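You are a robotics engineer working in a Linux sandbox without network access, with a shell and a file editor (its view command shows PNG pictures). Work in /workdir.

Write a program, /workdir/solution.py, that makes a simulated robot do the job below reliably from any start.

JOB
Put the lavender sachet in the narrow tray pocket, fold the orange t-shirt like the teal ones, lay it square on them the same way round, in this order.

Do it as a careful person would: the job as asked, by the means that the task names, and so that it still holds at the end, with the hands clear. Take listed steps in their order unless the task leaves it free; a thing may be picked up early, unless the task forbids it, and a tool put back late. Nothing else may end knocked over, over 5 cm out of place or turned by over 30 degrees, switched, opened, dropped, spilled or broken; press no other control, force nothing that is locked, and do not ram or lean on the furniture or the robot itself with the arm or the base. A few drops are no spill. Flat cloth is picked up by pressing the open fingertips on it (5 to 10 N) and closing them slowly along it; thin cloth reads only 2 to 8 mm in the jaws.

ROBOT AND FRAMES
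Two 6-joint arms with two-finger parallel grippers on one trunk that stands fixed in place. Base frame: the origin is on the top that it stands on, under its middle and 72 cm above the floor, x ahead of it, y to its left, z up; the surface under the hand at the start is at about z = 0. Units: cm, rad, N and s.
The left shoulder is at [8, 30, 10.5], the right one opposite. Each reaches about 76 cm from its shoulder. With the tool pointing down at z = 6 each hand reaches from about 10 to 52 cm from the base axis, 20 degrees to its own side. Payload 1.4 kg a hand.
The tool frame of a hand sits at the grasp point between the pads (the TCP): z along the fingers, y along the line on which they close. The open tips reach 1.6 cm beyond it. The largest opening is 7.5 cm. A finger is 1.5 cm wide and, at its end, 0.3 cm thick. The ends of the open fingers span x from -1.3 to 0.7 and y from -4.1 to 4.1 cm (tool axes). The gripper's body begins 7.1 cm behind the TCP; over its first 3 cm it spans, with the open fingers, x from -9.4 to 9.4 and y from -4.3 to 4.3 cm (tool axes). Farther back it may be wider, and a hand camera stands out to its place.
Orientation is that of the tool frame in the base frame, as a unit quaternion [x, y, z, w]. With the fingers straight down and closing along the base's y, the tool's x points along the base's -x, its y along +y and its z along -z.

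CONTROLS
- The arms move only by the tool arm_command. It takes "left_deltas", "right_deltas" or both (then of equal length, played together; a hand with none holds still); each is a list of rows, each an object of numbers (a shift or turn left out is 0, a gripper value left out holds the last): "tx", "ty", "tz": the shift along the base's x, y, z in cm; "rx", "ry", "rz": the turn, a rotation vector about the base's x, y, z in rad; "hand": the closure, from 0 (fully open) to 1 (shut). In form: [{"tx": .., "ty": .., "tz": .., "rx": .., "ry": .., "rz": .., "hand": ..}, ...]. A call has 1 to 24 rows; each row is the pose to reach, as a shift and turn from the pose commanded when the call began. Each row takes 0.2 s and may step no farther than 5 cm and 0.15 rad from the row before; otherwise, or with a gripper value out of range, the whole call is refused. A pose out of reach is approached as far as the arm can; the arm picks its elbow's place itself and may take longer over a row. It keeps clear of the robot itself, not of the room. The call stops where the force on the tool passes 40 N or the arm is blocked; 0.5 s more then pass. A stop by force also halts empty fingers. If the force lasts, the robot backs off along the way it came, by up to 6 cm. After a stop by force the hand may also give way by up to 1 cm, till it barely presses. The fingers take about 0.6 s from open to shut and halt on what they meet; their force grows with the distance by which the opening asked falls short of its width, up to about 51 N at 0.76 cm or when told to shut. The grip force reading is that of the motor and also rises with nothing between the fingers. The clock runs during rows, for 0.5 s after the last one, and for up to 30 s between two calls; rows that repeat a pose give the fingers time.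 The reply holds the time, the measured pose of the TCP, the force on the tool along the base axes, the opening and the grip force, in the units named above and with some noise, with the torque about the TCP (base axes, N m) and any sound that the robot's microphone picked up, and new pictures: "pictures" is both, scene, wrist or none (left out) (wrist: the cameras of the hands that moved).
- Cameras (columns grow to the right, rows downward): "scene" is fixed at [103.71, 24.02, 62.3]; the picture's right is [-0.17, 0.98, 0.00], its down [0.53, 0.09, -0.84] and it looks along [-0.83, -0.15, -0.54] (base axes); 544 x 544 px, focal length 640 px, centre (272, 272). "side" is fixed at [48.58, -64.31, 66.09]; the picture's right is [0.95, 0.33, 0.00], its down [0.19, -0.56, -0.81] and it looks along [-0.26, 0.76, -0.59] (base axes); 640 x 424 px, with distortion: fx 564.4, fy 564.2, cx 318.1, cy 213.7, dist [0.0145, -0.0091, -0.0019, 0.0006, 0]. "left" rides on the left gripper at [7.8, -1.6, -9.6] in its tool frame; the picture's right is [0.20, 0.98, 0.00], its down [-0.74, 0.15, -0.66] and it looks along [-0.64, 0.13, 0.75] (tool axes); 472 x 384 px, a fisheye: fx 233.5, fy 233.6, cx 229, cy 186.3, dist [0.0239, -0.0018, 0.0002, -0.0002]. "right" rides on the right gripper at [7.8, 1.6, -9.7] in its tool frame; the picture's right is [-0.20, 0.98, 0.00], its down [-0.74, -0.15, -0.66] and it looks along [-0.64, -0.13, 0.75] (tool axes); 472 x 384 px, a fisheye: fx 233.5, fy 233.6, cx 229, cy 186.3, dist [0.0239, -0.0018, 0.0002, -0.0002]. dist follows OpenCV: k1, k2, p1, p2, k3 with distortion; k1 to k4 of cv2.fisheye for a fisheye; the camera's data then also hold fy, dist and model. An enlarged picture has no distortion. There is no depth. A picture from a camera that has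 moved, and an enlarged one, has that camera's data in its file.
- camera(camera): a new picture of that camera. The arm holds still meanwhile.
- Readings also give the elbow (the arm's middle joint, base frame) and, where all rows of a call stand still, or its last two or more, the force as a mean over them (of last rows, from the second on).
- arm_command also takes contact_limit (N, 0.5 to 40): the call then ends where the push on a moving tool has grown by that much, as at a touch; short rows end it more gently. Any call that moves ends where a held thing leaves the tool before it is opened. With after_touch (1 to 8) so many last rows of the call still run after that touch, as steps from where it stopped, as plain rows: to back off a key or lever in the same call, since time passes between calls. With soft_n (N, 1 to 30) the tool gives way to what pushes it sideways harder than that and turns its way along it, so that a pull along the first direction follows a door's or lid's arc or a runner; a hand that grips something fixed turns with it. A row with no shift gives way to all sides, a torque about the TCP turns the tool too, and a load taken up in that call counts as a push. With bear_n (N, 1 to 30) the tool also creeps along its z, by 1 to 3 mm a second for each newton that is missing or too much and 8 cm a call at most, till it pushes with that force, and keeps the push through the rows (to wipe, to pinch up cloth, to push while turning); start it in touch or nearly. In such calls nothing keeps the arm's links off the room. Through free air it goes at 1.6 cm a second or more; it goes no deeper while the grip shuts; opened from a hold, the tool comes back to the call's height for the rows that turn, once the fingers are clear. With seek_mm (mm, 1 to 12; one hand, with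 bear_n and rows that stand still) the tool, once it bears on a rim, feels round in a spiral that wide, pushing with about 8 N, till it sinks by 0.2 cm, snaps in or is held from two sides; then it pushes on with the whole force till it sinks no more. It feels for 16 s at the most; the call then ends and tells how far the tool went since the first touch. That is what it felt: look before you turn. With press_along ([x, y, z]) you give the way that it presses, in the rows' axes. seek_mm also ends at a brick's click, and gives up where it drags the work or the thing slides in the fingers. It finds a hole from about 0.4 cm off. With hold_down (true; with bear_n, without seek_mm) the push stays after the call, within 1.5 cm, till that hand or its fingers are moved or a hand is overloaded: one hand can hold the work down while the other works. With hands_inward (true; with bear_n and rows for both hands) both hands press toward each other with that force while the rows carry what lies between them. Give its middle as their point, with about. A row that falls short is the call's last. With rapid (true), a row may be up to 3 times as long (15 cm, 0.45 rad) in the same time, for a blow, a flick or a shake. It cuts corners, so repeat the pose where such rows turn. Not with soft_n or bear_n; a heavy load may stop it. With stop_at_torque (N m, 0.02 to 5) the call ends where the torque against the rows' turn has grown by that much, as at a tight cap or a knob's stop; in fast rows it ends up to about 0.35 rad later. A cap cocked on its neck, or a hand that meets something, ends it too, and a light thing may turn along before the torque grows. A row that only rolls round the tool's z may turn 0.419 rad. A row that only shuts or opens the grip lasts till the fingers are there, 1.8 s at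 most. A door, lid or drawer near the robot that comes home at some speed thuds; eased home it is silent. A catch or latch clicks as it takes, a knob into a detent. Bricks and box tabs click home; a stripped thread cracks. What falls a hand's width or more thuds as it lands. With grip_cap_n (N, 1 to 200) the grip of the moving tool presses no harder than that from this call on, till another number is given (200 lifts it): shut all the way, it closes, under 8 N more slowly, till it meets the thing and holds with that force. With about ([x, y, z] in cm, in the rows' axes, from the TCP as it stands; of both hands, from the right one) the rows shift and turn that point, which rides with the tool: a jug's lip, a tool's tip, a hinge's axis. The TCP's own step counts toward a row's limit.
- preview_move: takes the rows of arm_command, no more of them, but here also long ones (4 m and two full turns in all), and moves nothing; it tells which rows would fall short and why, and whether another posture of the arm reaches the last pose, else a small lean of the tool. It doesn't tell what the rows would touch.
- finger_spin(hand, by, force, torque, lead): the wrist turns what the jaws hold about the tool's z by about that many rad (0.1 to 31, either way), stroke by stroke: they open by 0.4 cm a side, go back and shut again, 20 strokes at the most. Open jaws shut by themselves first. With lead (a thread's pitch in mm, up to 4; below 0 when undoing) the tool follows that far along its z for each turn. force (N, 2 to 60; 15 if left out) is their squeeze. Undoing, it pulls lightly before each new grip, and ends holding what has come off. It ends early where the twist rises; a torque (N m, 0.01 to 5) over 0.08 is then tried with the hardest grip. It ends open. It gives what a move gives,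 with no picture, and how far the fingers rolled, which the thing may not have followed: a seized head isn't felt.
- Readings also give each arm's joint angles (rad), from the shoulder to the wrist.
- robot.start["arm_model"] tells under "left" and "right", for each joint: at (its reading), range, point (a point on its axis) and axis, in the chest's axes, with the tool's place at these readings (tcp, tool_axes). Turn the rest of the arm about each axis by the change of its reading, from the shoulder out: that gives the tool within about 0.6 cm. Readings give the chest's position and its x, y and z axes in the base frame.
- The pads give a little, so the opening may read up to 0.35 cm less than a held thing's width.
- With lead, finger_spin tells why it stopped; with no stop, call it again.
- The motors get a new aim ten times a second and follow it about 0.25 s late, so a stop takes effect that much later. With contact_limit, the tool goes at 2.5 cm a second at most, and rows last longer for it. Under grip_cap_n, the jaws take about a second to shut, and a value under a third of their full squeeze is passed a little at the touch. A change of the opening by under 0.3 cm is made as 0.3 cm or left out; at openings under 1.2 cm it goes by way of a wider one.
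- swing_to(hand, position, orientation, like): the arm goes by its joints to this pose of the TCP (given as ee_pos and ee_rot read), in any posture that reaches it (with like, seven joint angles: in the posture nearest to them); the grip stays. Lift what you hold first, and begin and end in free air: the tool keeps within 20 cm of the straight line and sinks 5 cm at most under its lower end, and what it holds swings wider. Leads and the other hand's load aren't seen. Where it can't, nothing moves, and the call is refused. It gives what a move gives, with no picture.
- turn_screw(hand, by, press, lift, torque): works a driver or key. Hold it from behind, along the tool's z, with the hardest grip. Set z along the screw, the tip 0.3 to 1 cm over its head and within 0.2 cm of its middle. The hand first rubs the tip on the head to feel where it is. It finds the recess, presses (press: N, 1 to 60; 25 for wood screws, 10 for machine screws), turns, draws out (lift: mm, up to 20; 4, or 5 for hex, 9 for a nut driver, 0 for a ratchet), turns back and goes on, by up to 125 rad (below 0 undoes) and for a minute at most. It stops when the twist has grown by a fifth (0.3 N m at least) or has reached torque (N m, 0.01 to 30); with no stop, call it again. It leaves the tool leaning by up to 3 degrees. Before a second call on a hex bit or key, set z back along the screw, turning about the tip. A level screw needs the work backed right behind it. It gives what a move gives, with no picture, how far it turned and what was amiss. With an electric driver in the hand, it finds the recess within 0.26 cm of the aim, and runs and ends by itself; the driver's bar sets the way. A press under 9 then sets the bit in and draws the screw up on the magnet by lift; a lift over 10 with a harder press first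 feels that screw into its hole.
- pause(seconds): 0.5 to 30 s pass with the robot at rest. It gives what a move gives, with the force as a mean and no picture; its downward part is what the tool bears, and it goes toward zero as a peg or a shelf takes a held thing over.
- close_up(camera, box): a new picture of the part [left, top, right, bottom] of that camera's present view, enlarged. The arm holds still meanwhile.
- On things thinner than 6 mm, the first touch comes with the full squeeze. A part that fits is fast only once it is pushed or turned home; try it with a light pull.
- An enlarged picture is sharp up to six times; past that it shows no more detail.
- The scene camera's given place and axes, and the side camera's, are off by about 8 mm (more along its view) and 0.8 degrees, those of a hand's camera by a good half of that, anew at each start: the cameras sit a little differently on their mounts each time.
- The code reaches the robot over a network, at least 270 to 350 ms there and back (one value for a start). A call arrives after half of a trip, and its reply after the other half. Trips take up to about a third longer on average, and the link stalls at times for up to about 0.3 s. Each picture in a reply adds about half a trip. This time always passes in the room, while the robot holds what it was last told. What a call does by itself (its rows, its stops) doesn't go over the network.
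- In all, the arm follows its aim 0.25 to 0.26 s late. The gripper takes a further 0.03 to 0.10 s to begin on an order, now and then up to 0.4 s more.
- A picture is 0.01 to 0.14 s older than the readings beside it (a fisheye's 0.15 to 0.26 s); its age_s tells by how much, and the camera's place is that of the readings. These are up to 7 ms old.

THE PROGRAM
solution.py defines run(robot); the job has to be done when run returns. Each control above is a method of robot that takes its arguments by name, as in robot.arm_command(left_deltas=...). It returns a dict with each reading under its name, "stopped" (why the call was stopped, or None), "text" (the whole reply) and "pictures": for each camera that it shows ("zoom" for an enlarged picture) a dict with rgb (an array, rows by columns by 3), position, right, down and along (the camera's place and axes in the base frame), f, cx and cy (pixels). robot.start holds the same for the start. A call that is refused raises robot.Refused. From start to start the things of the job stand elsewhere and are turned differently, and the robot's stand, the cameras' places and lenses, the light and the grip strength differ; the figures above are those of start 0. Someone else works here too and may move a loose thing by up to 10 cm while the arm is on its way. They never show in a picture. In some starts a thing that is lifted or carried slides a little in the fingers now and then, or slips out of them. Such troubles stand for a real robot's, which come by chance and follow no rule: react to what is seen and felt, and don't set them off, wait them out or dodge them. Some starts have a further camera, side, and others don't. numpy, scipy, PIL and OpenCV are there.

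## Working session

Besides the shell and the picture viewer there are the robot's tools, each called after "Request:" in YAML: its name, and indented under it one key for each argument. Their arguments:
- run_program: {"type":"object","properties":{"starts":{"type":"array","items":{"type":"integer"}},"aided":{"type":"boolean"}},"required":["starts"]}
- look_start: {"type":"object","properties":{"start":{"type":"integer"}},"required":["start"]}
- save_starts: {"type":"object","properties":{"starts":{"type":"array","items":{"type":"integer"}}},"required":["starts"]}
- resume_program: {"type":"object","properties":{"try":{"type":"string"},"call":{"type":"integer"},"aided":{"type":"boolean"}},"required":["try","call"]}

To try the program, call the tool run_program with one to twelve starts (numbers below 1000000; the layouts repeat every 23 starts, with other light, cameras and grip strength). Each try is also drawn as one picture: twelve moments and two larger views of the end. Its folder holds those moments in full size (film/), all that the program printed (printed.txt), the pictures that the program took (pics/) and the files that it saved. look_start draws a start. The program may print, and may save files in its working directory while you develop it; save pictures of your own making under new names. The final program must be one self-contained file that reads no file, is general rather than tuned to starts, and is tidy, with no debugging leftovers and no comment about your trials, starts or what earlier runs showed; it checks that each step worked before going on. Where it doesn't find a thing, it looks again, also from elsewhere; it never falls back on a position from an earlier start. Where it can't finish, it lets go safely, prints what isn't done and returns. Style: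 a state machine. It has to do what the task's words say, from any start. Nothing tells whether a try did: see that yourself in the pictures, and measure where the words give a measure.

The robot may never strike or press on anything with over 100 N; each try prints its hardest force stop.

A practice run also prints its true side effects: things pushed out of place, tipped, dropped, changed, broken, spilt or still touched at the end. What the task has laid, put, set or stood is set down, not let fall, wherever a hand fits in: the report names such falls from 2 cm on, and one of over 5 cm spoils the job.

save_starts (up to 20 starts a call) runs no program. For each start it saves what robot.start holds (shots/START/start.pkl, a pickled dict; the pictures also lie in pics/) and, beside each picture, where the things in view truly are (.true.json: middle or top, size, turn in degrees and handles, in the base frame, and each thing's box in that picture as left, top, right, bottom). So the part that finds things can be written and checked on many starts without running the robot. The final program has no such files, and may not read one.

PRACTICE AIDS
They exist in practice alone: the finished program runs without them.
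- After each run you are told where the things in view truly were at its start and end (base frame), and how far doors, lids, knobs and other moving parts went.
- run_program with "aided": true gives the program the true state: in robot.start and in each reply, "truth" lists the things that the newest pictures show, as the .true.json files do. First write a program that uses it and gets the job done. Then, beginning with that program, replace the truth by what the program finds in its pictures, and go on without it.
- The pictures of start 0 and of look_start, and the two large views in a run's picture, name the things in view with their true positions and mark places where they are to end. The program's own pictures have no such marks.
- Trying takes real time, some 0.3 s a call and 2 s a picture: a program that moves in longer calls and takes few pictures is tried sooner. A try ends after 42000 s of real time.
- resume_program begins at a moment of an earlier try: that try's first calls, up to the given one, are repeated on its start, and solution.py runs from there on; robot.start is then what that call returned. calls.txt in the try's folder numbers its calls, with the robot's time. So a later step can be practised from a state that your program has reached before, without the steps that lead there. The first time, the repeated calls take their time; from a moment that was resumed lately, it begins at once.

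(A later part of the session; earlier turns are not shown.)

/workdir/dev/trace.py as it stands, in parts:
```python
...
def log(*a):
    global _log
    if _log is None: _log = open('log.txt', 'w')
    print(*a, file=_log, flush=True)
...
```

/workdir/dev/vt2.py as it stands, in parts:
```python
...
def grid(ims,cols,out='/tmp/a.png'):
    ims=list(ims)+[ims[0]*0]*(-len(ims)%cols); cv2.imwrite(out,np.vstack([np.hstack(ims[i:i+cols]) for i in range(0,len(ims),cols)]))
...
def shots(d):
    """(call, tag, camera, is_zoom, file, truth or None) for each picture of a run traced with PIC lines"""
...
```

Request:
run_program:
  starts: [438,444,446,450,452,453,454,455,456,458,437,442]
  aided: true

```text
start 438: the program ran to its end; ended at 282 s after 106 calls; force stops 0; side effects: none; picture: runs/037_start438/film.png
truly, at the start (base frame, cm): lavender sachet middle [50.2, 17.1, 1.1], turned 96.0 degrees; narrow tray pocket top [44.6, 34.4, 0.6], turned 84.0 degrees; orange t-shirt middle [34.2, -14.9, 3.2], its own corners (two of the hem, then the upper outer ends) [[42.0, -13.5, 0.1], [34.9, -15.1, 0.1], [28.2, -5.6, 0.1], [40.5, -21.9, 0.1]], the middle of its top edge [25.6, -13.6, 0.5], 21% lying open; laundry tray middle [31.4, 35.8, 1.2], turned 84.0 degrees; folded teal t-shirt middle [28.3, 35.9, 3.7], turned 84.0 degrees; folded teal t-shirt middle [28.2, 36.8, 1.6], turned 83.0 degrees
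truly, at the end (base frame, cm): lavender sachet middle [44.2, 34.1, 1.7], turned 84.0 degrees; narrow tray pocket top [44.6, 34.4, 0.6], turned 84.0 degrees; orange t-shirt middle [29.2, 35.1, 6.0], its own corners (two of the hem, then the upper outer ends) [[21.6, 36.1, 5.5], [23.2, 38.8, 5.8], [28.1, 35.5, 6.3], [29.9, 28.7, 4.9]], the middle of its top edge [16.6, 35.4, 4.8], 26% lying open; folded teal t-shirt middle [28.3, 35.9, 3.7], turned 84.0 degrees; folded teal t-shirt middle [28.1, 36.8, 1.6], turned 83.0 degrees; laundry tray middle [31.4, 35.8, 1.2], turned 84.0 degrees
Done.

start 444: the program ran to its end; ended at 305 s after 117 calls; force stops 0; side effects: none; picture: runs/037_start444/film.png
truly, at the start (base frame, cm): lavender sachet middle [48.4, 1.8, 1.1], turned 126.0 degrees; narrow tray pocket top [47.5, 20.7, 0.6], turned 89.0 degrees; orange t-shirt middle [31.1, -24.9, 3.2], its own corners (two of the hem, then the upper outer ends) [[38.8, -22.9, 0.1], [31.8, -25.1, 0.1], [24.3, -16.2, 0.1], [38.0, -31.3, 0.1]], the middle of its top edge [22.4, -24.3, 0.5], 20% lying open; folded teal t-shirt middle [31.2, 20.8, 3.7], turned 89.0 degrees; laundry tray middle [34.3, 20.9, 1.2], turned 89.0 degrees; folded teal t-shirt middle [30.9, 21.3, 1.6], turned 88.0 degrees; wick burner middle [41.3, 40.0, -32.4], turned 90.0 degrees
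truly, at the end (base frame, cm): lavender sachet middle [47.4, 19.5, 1.7], turned 86.0 degrees; narrow tray pocket top [47.5, 20.7, 0.6], turned 89.0 degrees; orange t-shirt middle [32.0, 20.1, 6.0], its own corners (two of the hem, then the upper outer ends) [[24.8, 18.7, 6.0], [26.8, 21.7, 5.3], [30.5, 21.8, 5.7], [28.3, 11.7, 4.6]], the middle of its top edge [19.8, 19.1, 4.9], 29% lying open; folded teal t-shirt middle [31.2, 20.8, 3.7], turned 89.0 degrees; folded teal t-shirt middle [30.9, 21.3, 1.6], turned 88.0 degrees; laundry tray middle [34.3, 20.9, 1.2], turned 89.0 degrees
Done.

start 446: the program ran to its end; ended at 288 s after 106 calls; force stops 0; side effects: none; picture: runs/037_start446/film.png
truly, at the start (base frame, cm): lavender sachet middle [50.7, 0.3, 1.1], turned 107.0 degrees; narrow tray pocket top [47.2, 19.0, 0.6], turned 90.0 degrees; orange t-shirt middle [28.9, -26.2, 3.2], its own corners (two of the hem, then the upper outer ends) [[36.6, -27.9, 0.1], [29.4, -26.7, 0.1], [26.8, -15.4, 0.1], [32.1, -35.1, 0.1]], the middle of its top edge [21.4, -21.8, 0.5], 21% lying open; folded teal t-shirt middle [30.9, 18.8, 3.7], turned 90.0 degrees; laundry tray middle [34.0, 19.0, 1.2], turned 90.0 degrees; folded teal t-shirt middle [30.6, 19.2, 1.6], turned 89.0 degrees
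truly, at the end (base frame, cm): lavender sachet middle [47.0, 18.8, 1.7], turned 84.0 degrees; narrow tray pocket top [47.2, 19.0, 0.6], turned 90.0 degrees; orange t-shirt middle [31.8, 19.4, 5.9], its own corners (two of the hem, then the upper outer ends) [[23.2, 14.9, 5.6], [26.0, 20.6, 5.6], [29.5, 25.0, 5.7], [27.7, 13.5, 5.6]], the middle of its top edge [20.0, 20.1, 4.9], 29% lying open; folded teal t-shirt middle [30.9, 18.8, 3.7], turned 90.0 degrees; folded teal t-shirt middle [30.6, 19.2, 1.6], turned 89.0 degrees; laundry tray middle [34.0, 19.0, 1.2], turned 90.0 degrees
Done.

start 450: the program ran to its end; ended at 324 s after 114 calls; force stops 0; side effects: none; picture: runs/037_start450/film.png
truly, at the start (base frame, cm): lavender sachet middle [45.9, 20.6, 1.1], turned 111.0 degrees; narrow tray pocket top [42.3, 39.0, 0.6], turned 90.0 degrees; orange t-shirt middle [35.0, -5.0, 3.2], its own corners (two of the hem, then the upper outer ends) [[42.7, -2.9, 0.1], [35.7, -5.2, 0.1], [28.2, 3.7, 0.1], [41.9, -11.4, 0.1]], the middle of its top edge [26.3, -4.4, 0.5], 20% lying open; laundry tray middle [29.0, 39.0, 1.2], turned 90.0 degrees; folded teal t-shirt middle [25.9, 38.8, 3.7], turned 90.0 degrees; folded teal t-shirt middle [25.6, 39.2, 1.6], turned 89.0 degrees
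truly, at the end (base frame, cm): lavender sachet middle [41.7, 38.0, 1.7], turned 91.0 degrees; narrow tray pocket top [42.2, 39.0, 0.6], turned 90.0 degrees; orange t-shirt middle [26.6, 37.9, 5.9], its own corners (two of the hem, then the upper outer ends) [[18.6, 34.0, 5.6], [19.7, 39.6, 6.3], [26.4, 41.3, 6.5], [23.4, 32.9, 6.2]], the middle of its top edge [14.6, 37.1, 4.9], 30% lying open; folded teal t-shirt middle [25.9, 38.8, 3.7], turned 90.0 degrees; folded teal t-shirt middle [25.6, 39.2, 1.6], turned 89.0 degrees; laundry tray middle [29.0, 39.0, 1.2], turned 90.0 degrees
Done.

start 452: the program ran to its end; ended at 313 s after 126 calls; force stops 0; side effects: none; picture: runs/037_start452/film.png
truly, at the start (base frame, cm): lavender sachet middle [45.1, 24.4, 1.1], turned 85.0 degrees; narrow tray pocket top [42.0, 44.9, 0.6], turned 89.0 degrees; orange t-shirt middle [35.1, -3.1, 3.2], its own corners (two of the hem, then the upper outer ends) [[42.8, -1.0, 0.1], [35.8, -3.3, 0.1], [28.3, 5.6, 0.1], [42.0, -9.5, 0.1]], the middle of its top edge [26.4, -2.5, 0.5], 21% lying open; laundry tray middle [28.8, 45.1, 1.2], turned 89.0 degrees; folded teal t-shirt middle [25.6, 44.9, 3.7], turned 90.0 degrees; folded teal t-shirt middle [25.4, 45.4, 1.6], turned 89.0 degrees; tap pin middle [33.7, 20.0, -30.8], turned 90.0 degrees
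truly, at the end (base frame, cm): lavender sachet middle [42.2, 44.1, 1.7], turned -91.0 degrees; narrow tray pocket top [42.0, 44.9, 0.6], turned 89.0 degrees; orange t-shirt middle [30.6, 9.2, 1.6], its own corners (two of the hem, then the upper outer ends) [[22.2, 6.8, 1.5], [23.3, 8.5, 1.5], [28.5, 11.7, 2.1], [33.6, 3.8, 1.1]], the middle of its top edge [19.2, 9.0, 0.2], 25% lying open; folded teal t-shirt middle [25.6, 44.9, 3.7], turned 90.0 degrees; folded teal t-shirt middle [25.4, 45.4, 1.6], turned 89.0 degrees; laundry tray middle [28.8, 45.1, 1.2], turned 89.0 degrees
stack: the fingers missed some layers of the folded shirt
stack: the fingers missed some layers of the folded shirt
stack: the fingers missed some layers of the folded shirt
stack: the fingers missed some layers of the folded shirt
Not done: lay it on the pile

start 453: the program ran to its end; ended at 316 s after 117 calls; force stops 0; side effects: none; picture: runs/037_start453/film.png
truly, at the start (base frame, cm): lavender sachet middle [53.4, 6.6, 1.1], turned 94.0 degrees; narrow tray pocket top [52.3, 24.0, 0.6], turned 90.0 degrees; orange t-shirt middle [32.4, -23.5, 3.2], its own corners (two of the hem, then the upper outer ends) [[39.7, -20.4, 0.1], [33.2, -23.6, 0.1], [24.5, -15.8, 0.1], [40.2, -28.9, 0.1]], the middle of its top edge [23.8, -24.1, 0.5], 21% lying open; folded teal t-shirt middle [35.9, 23.8, 3.7], turned 90.0 degrees; folded teal t-shirt middle [35.6, 24.2, 1.6], turned 89.0 degrees; laundry tray middle [39.0, 24.0, 1.2], turned 90.0 degrees
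truly, at the end (base frame, cm): lavender sachet middle [52.2, 22.8, 1.7], turned 90.0 degrees; narrow tray pocket top [52.2, 24.0, 0.6], turned 90.0 degrees; orange t-shirt middle [37.3, 23.4, 6.0], its own corners (two of the hem, then the upper outer ends) [[30.0, 21.1, 5.7], [30.9, 24.7, 5.9], [34.2, 25.7, 5.7], [35.7, 20.0, 5.6]], the middle of its top edge [25.8, 23.0, 4.9], 27% lying open; folded teal t-shirt middle [35.9, 23.8, 3.7], turned 90.0 degrees; folded teal t-shirt middle [35.6, 24.2, 1.6], turned 89.0 degrees; laundry tray middle [39.0, 24.0, 1.2], turned 90.0 degrees
Done.

start 454: the program ran to its end; ended at 299 s after 106 calls; force stops 0; side effects: none; picture: runs/037_start454/film.png
truly, at the start (base frame, cm): lavender sachet middle [51.4, 21.4, 1.1], turned 90.0 degrees; narrow tray pocket top [45.1, 39.2, 0.6], turned 87.0 degrees; orange t-shirt middle [36.8, -9.8, 3.2], its own corners (two of the hem, then the upper outer ends) [[44.7, -10.4, 0.1], [37.4, -10.2, 0.1], [33.1, 0.6, 0.1], [41.2, -18.1, 0.1]], the middle of its top edge [28.8, -6.5, 0.5], 21% lying open; laundry tray middle [31.9, 39.8, 1.2], turned 87.0 degrees; folded teal t-shirt middle [28.8, 39.7, 3.7], turned 88.0 degrees; folded teal t-shirt middle [28.5, 40.3, 1.6], turned 87.0 degrees; tap pin middle [38.7, 15.0, -30.8], turned 90.0 degrees
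truly, at the end (base frame, cm): lavender sachet middle [45.1, 39.0, 1.7], turned 88.0 degrees; narrow tray pocket top [45.1, 39.2, 0.6], turned 87.0 degrees; orange t-shirt middle [30.2, 39.1, 6.0], its own corners (two of the hem, then the upper outer ends) [[22.5, 38.7, 5.6], [23.4, 44.4, 5.8], [32.8, 43.9, 5.8], [31.4, 31.3, 6.0]], the middle of its top edge [18.0, 38.5, 4.9], 29% lying open; folded teal t-shirt middle [28.7, 39.7, 3.7], turned 88.0 degrees; folded teal t-shirt middle [28.5, 40.3, 1.6], turned 87.0 degrees; laundry tray middle [31.9, 39.8, 1.2], turned 87.0 degrees
Done.

start 455: the program ran to its end; ended at 318 s after 121 calls; force stops 0; side effects: none; picture: runs/037_start455/film.png
truly, at the start (base frame, cm): lavender sachet middle [45.3, 6.3, 1.1], turned 111.0 degrees; narrow tray pocket top [42.7, 26.2, 0.6], turned 94.0 degrees; orange t-shirt middle [27.0, -21.6, 3.2], its own corners (two of the hem, then the upper outer ends) [[34.8, -20.1, 0.1], [27.7, -21.8, 0.1], [20.9, -12.4, 0.1], [33.4, -28.5, 0.1]], the middle of its top edge [18.4, -20.3, 0.5], 21% lying open; laundry tray middle [29.5, 25.4, 1.2], turned 94.0 degrees; folded teal t-shirt middle [26.4, 25.0, 3.7], turned 94.0 degrees; folded teal t-shirt middle [25.9, 25.1, 1.6], turned 93.0 degrees
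truly, at the end (base frame, cm): lavender sachet middle [42.3, 25.1, 1.7], turned 93.0 degrees; narrow tray pocket top [42.6, 26.2, 0.6], turned 94.0 degrees; orange t-shirt middle [28.0, 24.6, 6.0], its own corners (two of the hem, then the upper outer ends) [[20.9, 22.6, 5.9], [21.5, 25.4, 6.0], [27.9, 25.0, 5.7], [28.3, 16.9, 5.3]], the middle of its top edge [16.5, 23.8, 5.2], 28% lying open; folded teal t-shirt middle [26.3, 25.0, 3.7], turned 94.0 degrees; folded teal t-shirt middle [25.8, 25.1, 1.6], turned 93.0 degrees; laundry tray middle [29.4, 25.4, 1.2], turned 94.0 degrees
Done.

start 456: the program ran to its end; ended at 286 s after 111 calls; force stops 0; side effects: none; picture: runs/037_start456/film.png
truly, at the start (base frame, cm): lavender sachet middle [52.1, 20.6, 1.1], turned 96.0 degrees; narrow tray pocket top [47.1, 41.6, 0.6], turned 92.0 degrees; orange t-shirt middle [38.6, -5.7, 3.2], its own corners (two of the hem, then the upper outer ends) [[46.0, -2.8, 0.1], [39.4, -5.8, 0.1], [30.8, 2.1, 0.1], [46.2, -11.3, 0.1]], the middle of its top edge [29.9, -6.2, 0.5], 20% lying open; folded teal t-shirt middle [30.7, 40.7, 3.7], turned 93.0 degrees; laundry tray middle [33.8, 41.1, 1.2], turned 92.0 degrees; folded teal t-shirt middle [30.2, 40.9, 1.6], turned 92.0 degrees
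truly, at the end (base frame, cm): lavender sachet middle [46.8, 41.0, 1.7], turned 92.0 degrees; narrow tray pocket top [47.1, 41.6, 0.6], turned 92.0 degrees; orange t-shirt middle [31.9, 39.9, 6.0], its own corners (two of the hem, then the upper outer ends) [[23.7, 37.8, 5.8], [24.6, 47.3, 5.8], [33.0, 45.2, 6.1], [30.0, 34.4, 5.9]], the middle of its top edge [20.5, 38.4, 4.9], 28% lying open; folded teal t-shirt middle [30.7, 40.6, 3.7], turned 93.0 degrees; folded teal t-shirt middle [30.2, 40.9, 1.6], turned 92.0 degrees; laundry tray middle [33.8, 41.1, 1.2], turned 92.0 degrees
Done.

start 458: the program ran to its end; ended at 301 s after 113 calls; force stops 0; side effects: none; picture: runs/037_start458/film.png
truly, at the start (base frame, cm): lavender sachet middle [48.2, -0.9, 1.1], turned 100.0 degrees; narrow tray pocket top [47.3, 19.0, 0.6], turned 90.0 degrees; orange t-shirt middle [29.0, -26.8, 3.2], its own corners (two of the hem, then the upper outer ends) [[36.7, -25.0, 0.1], [29.7, -27.0, 0.1], [22.4, -17.9, 0.1], [35.7, -33.4, 0.1]], the middle of its top edge [20.3, -25.9, 0.5], 21% lying open; folded teal t-shirt middle [30.9, 18.8, 3.7], turned 90.0 degrees; laundry tray middle [34.0, 19.0, 1.2], turned 90.0 degrees; folded teal t-shirt middle [30.6, 19.2, 1.6], turned 89.0 degrees
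truly, at the end (base frame, cm): lavender sachet middle [47.1, 19.0, 1.7], turned 86.0 degrees; narrow tray pocket top [47.3, 19.0, 0.6], turned 90.0 degrees; orange t-shirt middle [32.6, 18.4, 6.1], its own corners (two of the hem, then the upper outer ends) [[23.3, 14.6, 5.6], [24.5, 20.1, 5.5], [34.0, 19.4, 5.9], [33.5, 14.4, 5.4]], the middle of its top edge [21.5, 19.8, 4.9], 26% lying open; folded teal t-shirt middle [30.9, 18.8, 3.7], turned 90.0 degrees; folded teal t-shirt middle [30.6, 19.2, 1.6], turned 89.0 degrees; laundry tray middle [34.0, 19.0, 1.2], turned 90.0 degrees
Done.

start 437: the program ran to its end; ended at 295 s after 116 calls; force stops 0; side effects: none; picture: runs/037_start437/film.png
truly, at the start (base frame, cm): lavender sachet middle [51.0, 12.0, 1.1], turned 100.0 degrees; narrow tray pocket top [47.3, 30.2, 0.6], turned 91.0 degrees; orange t-shirt middle [28.8, -18.3, 3.2], its own corners (two of the hem, then the upper outer ends) [[36.7, -18.8, 0.1], [29.4, -18.7, 0.1], [25.1, -7.9, 0.1], [33.3, -26.6, 0.1]], the middle of its top edge [20.7, -15.1, 0.5], 21% lying open; folded teal t-shirt middle [30.9, 29.8, 3.7], turned 91.0 degrees; laundry tray middle [34.1, 30.0, 1.2], turned 91.0 degrees; folded teal t-shirt middle [30.6, 30.1, 1.6], turned 90.0 degrees
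truly, at the end (base frame, cm): lavender sachet middle [47.0, 30.5, 1.7], turned 86.0 degrees; narrow tray pocket top [47.3, 30.2, 0.6], turned 91.0 degrees; orange t-shirt middle [31.9, 29.3, 5.9], its own corners (two of the hem, then the upper outer ends) [[23.7, 26.7, 5.8], [25.2, 30.9, 6.1], [29.9, 32.1, 5.6], [29.5, 21.9, 5.1]], the middle of its top edge [20.2, 28.2, 4.9], 27% lying open; folded teal t-shirt middle [30.9, 29.8, 3.7], turned 91.0 degrees; folded teal t-shirt middle [30.6, 30.1, 1.6], turned 90.0 degrees; laundry tray middle [34.0, 30.0, 1.2], turned 91.0 degrees
Done.

start 442: the program ran to its end; ended at 323 s after 119 calls; force stops 0; side effects: none; picture: runs/037_start442/film.png
truly, at the start (base frame, cm): lavender sachet middle [53.4, 8.0, 1.1], turned 92.0 degrees; narrow tray pocket top [49.7, 25.5, 0.6], turned 87.0 degrees; orange t-shirt middle [36.6, -24.0, 3.2], its own corners (two of the hem, then the upper outer ends) [[44.5, -24.0, 0.1], [37.2, -24.4, 0.1], [32.1, -13.9, 0.1], [41.7, -32.0, 0.1]], the middle of its top edge [28.3, -21.3, 0.5], 21% lying open; folded teal t-shirt middle [33.4, 26.1, 3.7], turned 88.0 degrees; laundry tray middle [36.5, 26.2, 1.2], turned 87.0 degrees; folded teal t-shirt middle [33.2, 26.7, 1.6], turned 87.0 degrees
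truly, at the end (base frame, cm): lavender sachet middle [49.5, 25.9, 1.7], turned 87.0 degrees; narrow tray pocket top [49.7, 25.5, 0.6], turned 87.0 degrees; orange t-shirt middle [34.6, 25.8, 6.0], its own corners (two of the hem, then the upper outer ends) [[27.0, 22.2, 5.6], [28.1, 31.2, 6.1], [33.6, 34.6, 5.4], [34.3, 22.2, 5.5]], the middle of its top edge [22.9, 24.9, 4.9], 27% lying open; folded teal t-shirt middle [33.4, 26.1, 3.7], turned 88.0 degrees; folded teal t-shirt middle [33.2, 26.7, 1.6], turned 87.0 degrees; laundry tray middle [36.5, 26.2, 1.2], turned 87.0 degrees
Done.
```

```bash
cd /workdir && for d in runs/037_start*; do echo "== $d"; grep -h "VARIANT\|RESULT\|STRIP" $d/log.txt | cut -c1-220; done; cat fin.py
```

```text
== runs/037_start437
VARIANT strip 0 depth 4.3
RESULT end s [-11.1, -9.6, 10.3, 11.0, -9.9] t [6.8, -8.7, -8.9, 8.7, -1.4] top 8.9 teal [0.0, 0.0] 0
RESULT R1 s [-11.1, -9.5, 10.5, 11.1, -10.1] t [7.0, -8.7, -8.8, 8.7, -1.3] top 8.3 cz 6.0 teal [0.0, 0.0] 0
RESULT R2 s [-11.4, -10.0, 10.4, 11.0, -10.7] t [6.8, -8.7, -8.8, 8.6, -1.4] top 7.7 cz 5.9 teal [0.0, 0.0] 0
RESULT patted s [-11.4, -9.9, 10.5, 11.0, -10.7] t [6.9, -8.7, -8.8, 8.6, -1.4] top 7.8 cz 5.9 teal [0.0, 0.0] 0
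RESULT tucked s [-11.4, -9.9, 10.5, 11.0, -10.7] t [6.9, -8.7, -8.8, 8.6, -1.4] top 7.8 cz 5.9 teal [0.0, 0.0] 0
== runs/037_start438
VARIANT strip 0 depth 5.3
RESULT end s [-10.8, 9.6, 9.4, -11.9, -11.1] t [-8.3, -8.6, 8.7, 5.2, -1.8] top 9.0 teal [0.0, 0.0] 0
RESULT R1 s [-10.8, 9.7, 9.7, -11.6, -11.2] t [-8.3, -8.6, 8.7, 5.4, -1.8] top 8.1 cz 6.2 teal [0.0, 0.0] 0
RESULT R2 s [-11.0, 9.7, 9.7, -11.9, -11.6] t [-8.3, -8.6, 8.7, 5.5, -1.7] top 8.2 cz 6.1 teal [0.0, 0.0] 0
RESULT patted s [-11.0, 10.1, 9.8, -11.9, -11.6] t [-8.3, -8.6, 8.7, 5.5, -1.7] top 7.8 cz 6.0 teal [0.0, 0.0] 0
RESULT tucked s [-11.0, 10.1, 9.8, -11.9, -11.6] t [-8.3, -8.6, 8.7, 5.5, -1.7] top 7.8 cz 6.0 teal [0.0, 0.0] 0
== runs/037_start442
VARIANT strip 1 depth 4.3
  STRIP before 4.7 [[8.3, 8.5, 8.6, 8.7], [9.3, 8.1, 7.8, 7.5]]
  STRIP after 4.1 [[8.4, 8.5, 8.6, 9.5], [9.2, 8.1, 8.2, 7.7]]
RESULT end s [-10.5, -9.5, 10.9, 9.6, -10.4] t [5.7, -9.5, -9.1, 8.3, -1.8] top 9.3 teal [0.0, 0.0] 0
RESULT R1 s [-10.3, -9.6, 10.9, 10.2, -10.2] t [5.8, -9.4, -9.0, 8.3, -1.7] top 8.5 cz 6.1 teal [0.0, 0.0] 0
RESULT R2 s [-10.6, -9.9, 10.9, 10.1, -10.5] t [5.5, -9.5, -9.0, 8.3, -1.7] top 8.6 cz 6.0 teal [0.0, 0.0] 0
RESULT patted s [-10.3, -9.9, 11.0, 10.2, -10.5] t [5.8, -9.4, -9.0, 8.2, -1.6] top 8.5 cz 6.0 teal [0.0, 0.0] 0
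RESULT tucked s [-10.3, -9.9, 10.9, 10.2, -10.5] t [5.8, -9.4, -9.0, 8.2, -1.6] top 8.5 cz 6.0 teal [0.0, 0.0] 0
== runs/037_start444
VARIANT strip 1 depth 5.3
  STRIP before 3.7 [[8.4, 9.3, 9.7, 9.4], [9.0, 8.8, 8.4, 7.8]]
  STRIP after 3.4 [[8.6, 9.7, 9.7, 9.5], [9.1, 8.9, 8.4, 7.8]]
RESULT end s [-10.6, -10.3, 10.3, 9.1, -11.2] t [6.7, -9.2, -9.1, 10.9, -2.0] top 9.1 teal [0.0, 0.0] 0
RESULT R1 s [-10.6, -10.3, 10.4, 9.2, -11.2] t [6.8, -9.2, -9.1, 11.2, -2.0] top 8.4 cz 6.1 teal [0.0, 0.0] 0
RESULT R2 s [-10.7, -10.6, 10.4, 9.2, -11.4] t [6.8, -9.2, -9.1, 11.2, -1.9] top 8.3 cz 6.0 teal [0.0, 0.0] 0
RESULT patted s [-10.7, -10.6, 10.4, 9.2, -11.4] t [6.9, -9.2, -9.1, 11.2, -1.9] top 8.3 cz 6.0 teal [0.0, 0.0] 0
RESULT tucked s [-10.7, -10.5, 10.4, 9.1, -11.4] t [6.9, -9.2, -9.1, 10.9, -1.9] top 8.4 cz 6.0 teal [0.0, 0.0] 0
== runs/037_start446
VARIANT strip 0 depth 4.3
RESULT end s [-10.0, 10.3, 9.6, -9.8, -10.5] t [-8.3, -9.3, 10.2, 9.4, 1.3] top 9.2 teal [0.0, 0.0] 0
RESULT R1 s [-10.1, 10.4, 10.1, -10.0, -10.5] t [-8.2, -9.3, 10.1, 9.3, 1.3] top 8.0 cz 6.0 teal [0.0, 0.0] 0
RESULT R2 s [-10.5, 10.4, 10.1, -10.4, -10.9] t [-8.2, -9.3, 10.1, 9.5, 1.3] top 7.8 cz 5.9 teal [0.0, 0.0] 0
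RESULT patted s [-10.5, 10.4, 10.2, -10.3, -10.9] t [-8.2, -9.3, 10.0, 9.4, 1.3] top 7.6 cz 5.9 teal [0.0, 0.0] 0
RESULT tucked s [-10.5, 10.4, 10.3, -10.3, -10.9] t [-8.2, -9.3, 10.1, 9.4, 1.3] top 7.9 cz 5.9 teal [0.0, 0.0] 0
== runs/037_start450
VARIANT strip 1 depth 4.3
  STRIP before 3.8 [[7.9, 7.7, 7.8, 7.4], [10.1, 8.9, 8.4, 8.2]]
  STRIP after 2.9 [[8.1, 7.9, 8.0, 8.2], [10.3, 9.2, 8.7, 8.4]]
RESULT end s [-10.0, -9.9, 9.1, 10.5, -10.8] t [8.7, -10.1, -10.5, 7.5, -1.7] top 9.3 teal [0.0, 0.0] 0
RESULT R1 s [-10.1, -10.0, 9.1, 10.6, -10.9] t [8.7, -10.0, -10.5, 7.5, -1.6] top 8.2 cz 6.0 teal [0.0, 0.0] 0
RESULT R2 s [-11.1, -10.6, 9.1, 10.5, -11.3] t [7.9, -10.2, -10.6, 7.4, -1.7] top 8.2 cz 5.9 teal [0.0, 0.0] 0
RESULT patted s [-11.0, -10.6, 9.1, 10.5, -11.3] t [7.9, -10.2, -10.6, 7.3, -1.7] top 8.1 cz 5.9 teal [0.0, 0.0] 0
RESULT tucked s [-11.0, -10.5, 9.1, 10.5, -11.3] t [7.9, -10.2, -10.5, 7.3, -1.7] top 8.1 cz 5.9 teal [0.0, 0.0] 0
== runs/037_start452
VARIANT strip 0 depth 5.3
== runs/037_start453
VARIANT strip 1 depth 5.3
  STRIP before 3.8 [[7.3, 7.5, 7.7, 7.4], [9.5, 10.3, 10.4, 10.3]]
  STRIP after 3.4 [[7.3, 7.7, 7.9, 7.6], [9.5, 10.5, 10.7, 10.5]]
RESULT end s [-10.8, -8.2, 10.9, 9.9, -9.8] t [6.5, -9.5, -9.6, 9.2, -0.7] top 8.8 teal [0.0, 0.0] 0
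RESULT R1 s [-10.8, -8.2, 10.9, 10.1, -9.8] t [6.5, -9.5, -9.5, 9.2, -0.7] top 8.3 cz 6.2 teal [0.0, 0.0] 0
RESULT R2 s [-11.1, -8.5, 11.0, 10.2, -10.1] t [6.5, -9.7, -9.5, 9.2, -0.8] top 8.1 cz 6.1 teal [0.0, 0.0] 0
RESULT patted s [-11.1, -8.5, 11.0, 10.3, -10.1] t [6.5, -9.6, -9.5, 9.2, -0.8] top 7.9 cz 6.0 teal [0.0, 0.0] 0
RESULT tucked s [-11.1, -8.5, 11.1, 10.3, -10.1] t [6.5, -9.6, -9.5, 9.1, -0.8] top 7.9 cz 6.0 teal [0.0, 0.0] 0
== runs/037_start454
VARIANT strip 0 depth 4.3
RESULT end s [-10.0, 9.0, 9.6, -9.8, -10.4] t [-9.7, -10.7, 10.4, 6.7, -1.1] top 9.5 teal [-0.1, 0.0] 0
RESULT R1 s [-9.9, 9.1, 10.1, -9.7, -10.4] t [-10.0, -10.7, 10.2, 6.5, -1.3] top 8.5 cz 6.1 teal [-0.1, 0.0] 0
RESULT R2 s [-10.3, -10.1, 9.1, 10.1, -10.7] t [6.1, -10.3, -10.7, 10.2, -1.6] top 8.5 cz 6.0 teal [-0.1, 0.0] 0
RESULT patted s [-10.0, 9.1, 10.2, -10.1, -10.7] t [-10.4, -10.7, 10.1, 6.1, -1.6] top 8.3 cz 6.0 teal [-0.1, 0.0] 0
RESULT tucked s [-10.2, -10.0, 9.8, 9.6, -10.7] t [6.0, -10.4, -9.7, 10.3, -1.6] top 8.7 cz 6.0 teal [-0.1, 0.0] 0
== runs/037_start455
VARIANT strip 1 depth 4.3
  STRIP before 4.1 [[6.4, 7.2, 7.9, 8.5], [9.4, 8.2, 8.8, 8.5]]
  STRIP after 3.8 [[6.6, 7.4, 8.0, 8.6], [10.0, 9.6, 9.2, 8.7]]
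RESULT end s [-8.9, -9.4, 10.4, 10.0, -9.3] t [7.0, -9.1, -9.3, 8.7, -0.7] top 9.4 teal [-0.1, 0.0] 0
RESULT R1 s [-8.8, -9.5, 10.6, 10.3, -9.4] t [7.1, -8.9, -9.3, 8.6, -0.5] top 8.5 cz 6.2 teal [-0.1, 0.0] 0
RESULT R2 s [-9.6, -10.3, 10.6, 10.3, -9.8] t [7.0, -8.6, -9.4, 8.6, -0.5] top 8.5 cz 6.1 teal [-0.1, 0.0] 0
RESULT patted s [-9.5, -10.2, 10.7, 10.5, -9.9] t [7.0, -8.6, -9.5, 8.5, -0.5] top 8.3 cz 6.0 teal [-0.1, 0.0] 0
RESULT tucked s [-9.5, -10.2, 10.7, 10.5, -9.9] t [7.0, -8.6, -9.5, 8.5, -0.5] top 8.3 cz 6.0 teal [-0.1, 0.0] 0
== runs/037_start456
VARIANT strip 0 depth 5.3
RESULT end s [-10.1, -8.9, 9.1, 9.6, -10.3] t [6.3, -10.2, -10.4, 8.7, -1.5] top 10.0 teal [0.0, -0.1] 0
RESULT R1 s [-9.7, -9.0, 9.1, 9.8, -10.2] t [6.9, -10.3, -10.5, 8.6, -1.6] top 8.6 cz 6.1 teal [0.0, -0.1] 0
RESULT R2 s [-9.8, -9.3, 9.1, 9.9, -10.3] t [6.9, -10.4, -10.5, 8.6, -1.7] top 8.5 cz 6.0 teal [0.0, -0.1] 0
RESULT patted s [-9.8, -9.2, 9.1, 9.9, -10.3] t [6.9, -10.4, -10.6, 8.6, -1.7] top 8.2 cz 6.0 teal [0.0, -0.1] 0
RESULT tucked s [-9.8, -9.2, 9.0, 10.0, -10.3] t [6.9, -10.5, -10.3, 8.5, -1.7] top 8.2 cz 6.0 teal [0.0, -0.1] 0
== runs/037_start458
VARIANT strip 1 depth 5.3
  STRIP before 4.0 [[8.6, 8.6, 8.6, 8.4], [9.4, 9.4, 9.1, 9.4]]
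  STRIP after 3.8 [[8.8, 8.8, 8.8, 9.0], [9.4, 9.8, 9.3, 9.2]]
RESULT end s [-7.3, 9.7, 10.1, -8.0, -9.1] t [-8.4, -10.8, 8.6, 8.6, 0.8] top 9.4 teal [0.0, 0.0] 0
RESULT R1 s [-7.3, 9.7, 10.6, -8.2, -8.9] t [-8.4, -10.7, 8.3, 8.6, 1.0] top 9.4 cz 6.3 teal [0.0, 0.0] 0
RESULT R2 s [-7.5, 9.7, 10.6, -8.5, -9.4] t [-8.2, -10.7, 8.3, 9.2, 1.0] top 8.5 cz 6.1 teal [0.0, 0.0] 0
RESULT patted s [-7.4, 9.7, 10.7, -8.5, -9.4] t [-8.1, -10.7, 8.2, 9.2, 1.0] top 8.6 cz 6.1 teal [0.0, 0.0] 0
RESULT tucked s [-7.4, 9.9, 10.7, -8.5, -9.4] t [-8.2, -9.9, 8.2, 9.2, 1.0] top 8.5 cz 6.1 teal [0.0, 0.0] 0
"""fin.py run starts: end zoom + top view from the left wrist"""
exec(open('/workdir/dev/vt2.py').read())
run=sys.argv[1]; ims=[]; C=int(os.environ.get('C',310))
for n in map(int,sys.argv[2:]):
    d=f'runs/{run}_start{n}'; L=open(d+'/log.txt').read().splitlines(); E=json.loads([l for l in L if l.startswith('END')][-1][4:]); S=shots(d)
    z=[x for x in S if x[1]=='end']; c=np.zeros((C,2*C,3),np.uint8)
    if z:
        im=cv2.imread(z[-1][4]); s=C/max(im.shape[:2]); im=cv2.resize(im,None,fx=s,fy=s,interpolation=cv2.INTER_AREA)[:C,:C]; c[:im.shape[0],:im.shape[1]]=im
        t=max((t for t in E if 'teal' in t['name']),key=lambda t:t['centre'][2]); P=Frame(t['centre'][:2],heading(math.radians(t['yaw']-90)))
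        f=[x for x in S if x[2]=='left' and not x[3]][-1][4]
        c[:,C:]=draw(handview(n,f,6.0),P.origin,16,size=C,text=str(n),polys=[(rect(P,(22.9,18.9)),(255,255,255))])
    ims.append(c)
grid(ims,int(os.environ.get('K',3)))
```

```bash
cd /workdir && ls runs/037_start437/pics | tail -12; ls runs/037_start437; grep -n "PIC\|shot" runs/037_start437/log.txt | tail -8; cat dev/vt2.py; cat dev/trace.py
```

```text
125_left.json
125_left.png
129_left.json
129_left.png
131_left.json
131_left.png
136_zoom.json
136_zoom.png
140_left.json
140_left.png
142_zoom.json
142_zoom.png
calls.txt
film
film.png
log.txt
pics
printed.txt
solution.py
202:  PIC 98 end scene scene
203:  PIC 99 end scene zoom
206:  PIC 100 check_stack - left
211:  PIC 103 check_stack - left
215:  PIC 105 check_stack - left
221:  PIC 109 patted scene zoom
226:  PIC 112 check_stack - left
229:  PIC 114 tucked scene zoom
"""helpers for offline vision tests (src version)"""
import sys,glob,json,re,time,pickle,os
for f in ('a_kin','b_arms','c_see'): exec(open(f'/workdir/src/{f}.py').read())
EDGE={0:62,1:62,2:62,3:62,4:62,5:67,6:62,7:62,8:62,9:60,10:67,11:62,12:62,13:59,14:62,15:54.5,16:67,17:62,18:59,19:62,20:62,21:62,22:62}
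ORDER=[6,7,9,11,13,14,16,17,18,19,21,22]
def things(n): return json.load(open(f'/workdir/shots/{n%23}/pics/000_scene.true.json'))['things']
def thing(n,name): return max((t for t in things(n) if name in t['name']),key=lambda t:t.get('centre',[0,0,0])[2])
def tablemask(n):
    t=thing(n,'laundry tray'); f=Frame(t['centre'][:2],heading(math.radians(t['yaw']-90)))
    return (GRID[...,0]>9)&(GRID[...,0]<EDGE[n%23]-1.5)&(f.t(GRID)<-13)&(f.t(GRID)>-80)
def pic(f):
    c=json.load(open(f[:-4]+'.json')); c['rgb']=cv2.imread(f)[:,:,::-1].copy()
    for k in('position','right','down','along'): c[k]=np.array(c[k])
    return c
def tip(c,h):
    s=SIDE[h]; C=np.array([[.2*s,.98,0],[-.74,.15*s,-.66],[-.64,.13*s,.75]]); R=np.array([c['right'],c['down'],c['along']]).T@C
    U,_,V=np.linalg.svd(R); R=U@V
    return c['position']+R@[-7.8,1.6*s,11.25],R
_m={}
def handview(n,f,z):
    h='left' if 'left' in os.path.basename(f) else 'right'; c=pic(f); p,R=tip(c,h); d=os.path.dirname(f)
    if (d,h) not in _m:
        c0=pic(f'{d}/000_{h}.png'); e=mount_error(c0,*tip(c0,h),7.5); _m[d,h]=np.zeros(3) if e is None else e
    c['position']=c['position']+R@_m[d,h]; return View(c,z,p)
def draw(v,centre,reach,mask=None,pts=(),text='',size=None,polys=()):
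    im=(np.clip(v.rgb,0,1)*255).astype(np.uint8)[:,:,::-1].copy(); im[~v.seen]//=3
    px=lambda p:tuple(int(round(x)) for x in ((np.asarray(p)[:2]-CORNER)*SCALE)[::-1])
    if mask is not None: cv2.drawContours(im,cv2.findContours(mask.astype(np.uint8),cv2.RETR_LIST,cv2.CHAIN_APPROX_NONE)[0],-1,(255,0,0),1)
    for P,col in polys: cv2.polylines(im,[np.array([px(p) for p in P])],True,col,1)
    for p,col in pts:
        if p is not None: cv2.circle(im,px(p),2,col,-1)
    r=int(reach*SCALE); c=px(centre); im=cv2.copyMakeBorder(im,300,300,300,300,0)[c[1]+300-r:c[1]+300+r,c[0]+300-r:c[0]+300+r][::-1,::-1].copy()
    if size: im=cv2.resize(im,(size,size),interpolation=cv2.INTER_AREA if size<2*r else cv2.INTER_LINEAR)
    cv2.putText(im,text,(2,11),0,.4,(0,0,0),3); cv2.putText(im,text,(2,11),0,.4,(255,255,255),1); return im
def rect(f,size): return [f.point(a*size[0]/2,b*size[1]/2) for a,b in((1,1),(1,-1),(-1,-1),(-1,1))]
def grid(ims,cols,out='/tmp/a.png'):
    ims=list(ims)+[ims[0]*0]*(-len(ims)%cols); cv2.imwrite(out,np.vstack([np.hstack(ims[i:i+cols]) for i in range(0,len(ims),cols)]))
def truths(d): return {l.split()[1]:json.loads(l[l.index('{'):]) for l in open(d+'/log.txt') if l.startswith('TRUTH')}
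no=lambda f:int(os.path.basename(f)[:3])
def stages(d):
    """(state tag, truth, scene file, zoom file) for each zoom of a traced run"""
    T=[(l.split()[1],json.loads(l[l.index('{'):])) for l in open(d+'/log.txt') if l.startswith('TRUTH')]
    zs=sorted(glob.glob(d+'/pics/*_zoom.png'))
    if len(zs)<len(T): return [(tag,t,None,None) for tag,t in T]
    return [(tag,t,f"{d}/pics/{no(z)-1:03d}_scene.png",z) for (tag,t),z in zip(T,zs)]
def pictures(d):
    """(state, camera, file) for each picture the program asked for, from the log"""
    L=open(d+'/log.txt').read().splitlines(); st=None; out=[]
    files={c:[f for f in sorted(glob.glob(d+f'/pics/*_{c}.png')) if no(f)>0] for c in('left','right','scene')}
    for l in L:
        if l.startswith('STATE'): st=l.split()[1]
        m=re.search(r' (scene|left|right|right/left|left/right)$',l) if l.startswith('[') else None
        if m:
            for c in m[1].split('/'):
                if files[c]: out.append((st,c,files[c].pop(0)))
    return out
def shots(d):
    """(call, tag, camera, is_zoom, file, truth or None) for each picture of a run traced with PIC lines"""
    L=open(d+'/log.txt').read().splitlines(); files={}; out=[]
    for i,l in enumerate(L):
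        if l.startswith('  PIC'):
            _,call,tag,cam,*names=l.split()
            for nm in names:
                fs=files.setdefault(nm,[f for f in sorted(glob.glob(d+f'/pics/*_{nm}.png')) if no(f)>0])
                t=json.loads(L[i+1][L[i+1].index('{'):]) if i+1<len(L) and L[i+1].startswith('TRUTH') else None
                if fs: out.append((int(call),tag,cam if nm=='zoom' else nm,nm=='zoom',fs.pop(0),t))
    return out
def stages(d): return [(tag,t,None,f) for _,tag,cam,z,f,t in shots(d) if t]
DROOP=3.3e-4
def stages(d):
    S=[(tag,t,None,f) for _,tag,cam,z,f,t in shots(d) if t]
    return S or [(l.split()[1],json.loads(l[l.index('{'):]),None,None) for l in open(d+'/log.txt') if l.startswith('TRUTH')]


# ================= dev trace (not part of the final program)
import json, os, time, traceback
_log = None
def log(*a):
    global _log
    if _log is None: _log = open('log.txt', 'w')
    print(*a, file=_log, flush=True)
def start_no(): return int(os.getcwd().split('start')[-1].split('_')[0])
r1 = lambda v: np.round(np.asarray(v, float), 1).tolist()
class Stop(BaseException): pass
LIMIT = 260
DEV = {'truth': [], 'calls': 0}
def true(name, top=False):
    c = [t for t in DEV['truth'] if name in t['name']]
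    return max(c, key=lambda t: t.get('centre', [0, 0, 0])[2]) if c else None

_send = Arms.send
def send(self, rows, options):
    t = time.time(); n = max(map(len, rows.values()))
    g = gap(*(spheres(h, *(tuple(np.array([r[k] for r in rows[h]]) for k in (0, 1)) if h in rows else self.aim[h])) for h in HANDS)).min()
    try: _send(self, rows, options)
    except Trouble as e:
        log('  FAULT', e, '|', self.reading['text'][:300].replace('\n', ' ')); raise
    finally:
        r = self.reading
        if r.get('truth'): DEV['truth'] = r['truth']
        log(f"[{r['time_s']:.1f} real {time.time() - t:.0f}] n{n} gap{g:.1f}", *(f"{h[0]} cmd{r1(rows[h][-1][0])} at{r1(self.pose(h)[0])} Fz{r[h + '_force'][2]} w{self.width(h)}" for h in rows), '/'.join(r.get('pictures') or ()) if options.get('pictures') else '')
    if r['time_s'] > LIMIT: raise Stop
Arms.send = send

class Counted:
    def __init__(self, robot): self._r = robot; self.start = robot.start; self.Refused = robot.Refused
    def _call(self, name, k):
        DEV['calls'] += 1; r = getattr(self._r, name)(**k)
        if r.get('truth'): DEV['truth'] = r['truth']
        if r.get('pictures'):
            log('  PIC', DEV['calls'], DEV.get('tag') or DEV.get('state'), k.get('camera', '-'), *r['pictures'])
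            if name == 'close_up' and k['camera'] not in HANDS and true('orange'): log('TRUTH', DEV.get('tag') or DEV.get('state'), DEV['job'].arms.reading['time_s'], DEV['calls'], json.dumps(true('orange')))
        return r
    def arm_command(self, **k): return self._call('arm_command', k)
    def close_up(self, **k): return self._call('close_up', k)
    def pause(self, **k): return self._call('pause', k)
    def camera(self, **k): return self._call('camera', k)

def film(job, tag, points, camera='side'):
    pics = job.arms.robot.start['pictures']; camera = camera if camera in pics else 'scene'
    p = dict(pics[camera]); p['position'] = np.array(p['position']); u = project(p, np.array(points, float)); size = np.array(p['rgb'].shape[1::-1])
    DEV['tag'] = tag; job.arms.robot.close_up(camera=camera, box=[int(v) for v in (*np.clip(u.min(0), 0, size - 61), *np.clip(u.max(0), 60, size - 1))]); DEV['tag'] = None

_close = Handling.look_closely
def look_closely(self, hand, grip, z=0.2, farther=0.0):
    seen = grip.point; o = _close(self, hand, grip, z, farther); s = true('orange'); R = self.arms.aim[hand][1]; err = ''
    if grip.corner and s:
        oc = np.array(s['own_corners'])[:, :2]; i = norm(oc - grip.point).argmin(); err = f'corner{i} scene_err {r1(seen - oc[i])} wrist_err {r1(grip.point - oc[i])}'
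    log('  GRIP', hand, r1(grip.point), 'moved', r1(grip.point - seen), err, 'yaw', round(math.degrees(angle(-R[:, 0]))), 'z', np.round(R[:, 2], 2).tolist()); return o
Handling.look_closely = look_closely

_pile = Job.set_pile
def set_pile(self, pile):
    _pile(self, pile); t = true('teal'); po = true('pocket')
    if t and po:
        f = Frame(t['centre'][:2], heading(math.radians(t['yaw'] - 90))); c = pile.point(-PILE[0] / 2)
        log('  PILE err s', r1(f.s(c)), 't', r1(f.t(c)), 'yaw', r1(math.degrees(wrap(angle(pile.along) - angle(f.along)))), 'pocket', r1(f.s(self.pocket.origin) - f.s(np.array(po['top'][:2]))))
Job.set_pile = set_pile

_measure = Job.measure
def measure(self, outline):
    c = _measure(self, outline); s = true('orange')
    log('  MEASURE hem', r1(self.shirt.origin), 'dir', r1(math.degrees(angle(self.shirt.along))), 'flat', c, 'area', round(area(outline.cloth)),
        'neck s,t', s and r1([self.shirt.s(np.array(s['neck'][:2])), self.shirt.t(np.array(s['neck'][:2]))]))
    return c
Job.measure = measure

_half = Job.half_width
def half_width(self, outline, hand, stations):
    v = _half(self, outline, hand, stations); log('  half_width', hand, stations, v and r1(v)); return v
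Job.half_width = half_width

_extents = Job.extents
def extents(frame, points):
    v = _extents(frame, points); log('  extents', r1(v)); return v
Job.extents = staticmethod(extents)

_collar = Job.collar_points
def collar_points(self, outline, frame):
    v = _collar(self, outline, frame); log('  collar', [r1([frame.s(p), frame.t(p)]) for p in v.values()]); return v
Job.collar_points = collar_points

_pocket = Job.find_pocket
def find_pocket(self):
    _pocket(self); po = true('pocket')
    if po:
        f = Frame(po['top'][:2], heading(math.radians(po['yaw'] - 90))); log('  POCKET err s', r1(f.s(self.pocket.origin)), 'yaw', r1(math.degrees(wrap(angle(self.pocket.along) - angle(f.along)))))
Job.find_pocket = find_pocket

_hem = Job.hem_middle
def hem_middle(self, outline):
    p = _hem(self, outline); log('  HEM', r1([self.shirt.s(p), self.shirt.t(p)])); return p
Job.hem_middle = hem_middle

_table = Job.find_table
def find_table(self):
    _table(self); log('  EDGE', r1(self.table_edge))
Job.find_table = find_table

_sh = Job.shoulders
def shoulders(self, outline, collar):
    v = _sh(self, outline, collar); log('  SHOULDERS', [r1([self.shirt.s(p), self.shirt.t(p)]) for p in v.values()]); return v
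Job.shoulders = shoulders

_cal = Eyes.calibrate
def calibrate(self, seen, found, z, weight=1.0):
    s = true('orange'); err = ''
    if s and z < 1:
        oc = np.array(s['own_corners'] + [s['neck']])[:, :2]; i = norm(oc - found).argmin(); err = f'corner{i} wrist_err {r1(found - oc[i])}'
    log('  CAL', r1(seen), 'moved', r1(found - seen), 'w', weight, err); _cal(self, seen, found, z, weight)
Eyes.calibrate = calibrate

def att(R):
    return f"yaw{round(math.degrees(angle(-R[:, 0])))} z{np.round(R[:, 2], 2).tolist()} y{np.round(R[:, 1], 2).tolist()}"

_pinch = Handling.pinch
def pinch(self, grips, **k):
    try: return _pinch(self, grips, **k)
    finally:
        if k: log('  BLIND', *(f"{h[0]} st{r1([self.shirt.s(g.point), self.shirt.t(g.point)])} off{r1(norm(np.atleast_1d(g.offset)))} rock{g.rock:.2f} {att(self.arms.aim[h][1])}" for h, g in grips.items()))
Handling.pinch = pinch

def traced(name):
    f = getattr(Job, name)
    def g(self):
        DEV['state'] = name; log('STATE', name, 'frame', self.shirt and r1([*self.shirt.origin, math.degrees(angle(self.shirt.along))]))
        try: return f(self)
        except Trouble as e: log('TROUBLE', name, e); DEV['touched'] = True; raise
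        except Exception: log('CRASH', traceback.format_exc()); raise
    g.__name__ = name; setattr(Job, name, g)

def verdict():
    s, t, sa, po = true('orange'), true('teal'), true('sachet'), true('pocket')
    if not (s and t): return
    f = Frame(t['centre'][:2], heading(math.radians(t['yaw'] - 90))); q = np.array(s['corners'] + s['own_corners'] + [s['neck']])
    log('END', json.dumps(DEV['truth'])); t0 = DEV['teal0']
    log('TEAL moved', r1(np.array(t['centre']) - t0['centre']), t['yaw'] - t0['yaw'])
    log('VERDICT s', r1(f.s(q[:4, :2])), 't', r1(f.t(q[:4, :2])), 'top', s['top_z'], 'neck', r1([f.s(q[8, :2]), f.t(q[8, :2]), q[8, 2]]), 'own', [r1([f.s(p[:2]), f.t(p[:2]), p[2]]) for p in q[4:8]])

def variants(job, n): pass

def run(robot):
    DEV['truth'] = robot.start.get('truth', []); DEV['teal0'] = true('teal')
    try:
        job = DEV['job'] = Job(Counted(robot)); variants(job, start_no()); log('CAMERA', job.eyes.fixed)
        for name in ('survey', 'stow_sachet', 'check_sachet', 'take_first_sleeve', 'spread_by_sleeves', 'spread_by_hem', 'check_flat', 'sight_shirt', 'fold_sides', 'fold_in_half', 'check_fold', 'stack', 'check_stack', 'unfold'):
            if name in vars(Job) and getattr(Job, name).__qualname__.startswith('Job') or name in DEV.get('retrace', ()): traced(name)
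        job.run()
    except Stop: log('STOP'); print('time limit')
    except Exception as e: log('CRASH', traceback.format_exc()); print('crash', str(e)[:80])
    verdict()
```

```bash
cd /workdir && cat > fin2.py <<'E'
"""fin2.py run starts: zooms tagged end / tucked + last wrist top view"""
exec(open('/workdir/dev/vt2.py').read())
run=sys.argv[1]; ims=[]; C=int(os.environ.get('C',300)); tags=os.environ.get('T','end,tucked').split(',')
for n in map(int,sys.argv[2:]):
    d=f'runs/{run}_start{n}'; L=open(d+'/log.txt').read().splitlines(); E=json.loads([l for l in L if l.startswith('END')][-1][4:]); S=shots(d)
    c=np.zeros((C,len(tags)*C,3),np.uint8)
    for i,tag in enumerate(tags):
        z=[x for x in S if x[1]==tag and x[3]]
        if z:
            im=cv2.imread(z[-1][4]); s=C/max(im.shape[:2]); im=cv2.resize(im,None,fx=s,fy=s,interpolation=cv2.INTER_AREA)[:C,:C]; c[:im.shape[0],i*C:i*C+im.shape[1]]=im
    cv2.putText(c,str(n),(2,14),0,.5,(255,255,255),2)
    ims.append(c)
grid(ims,int(os.environ.get('K',3)))
E
python fin2.py 037 437 438 442 444 446 450 453 454 455 456 458 452
```

```text
(no output)
```

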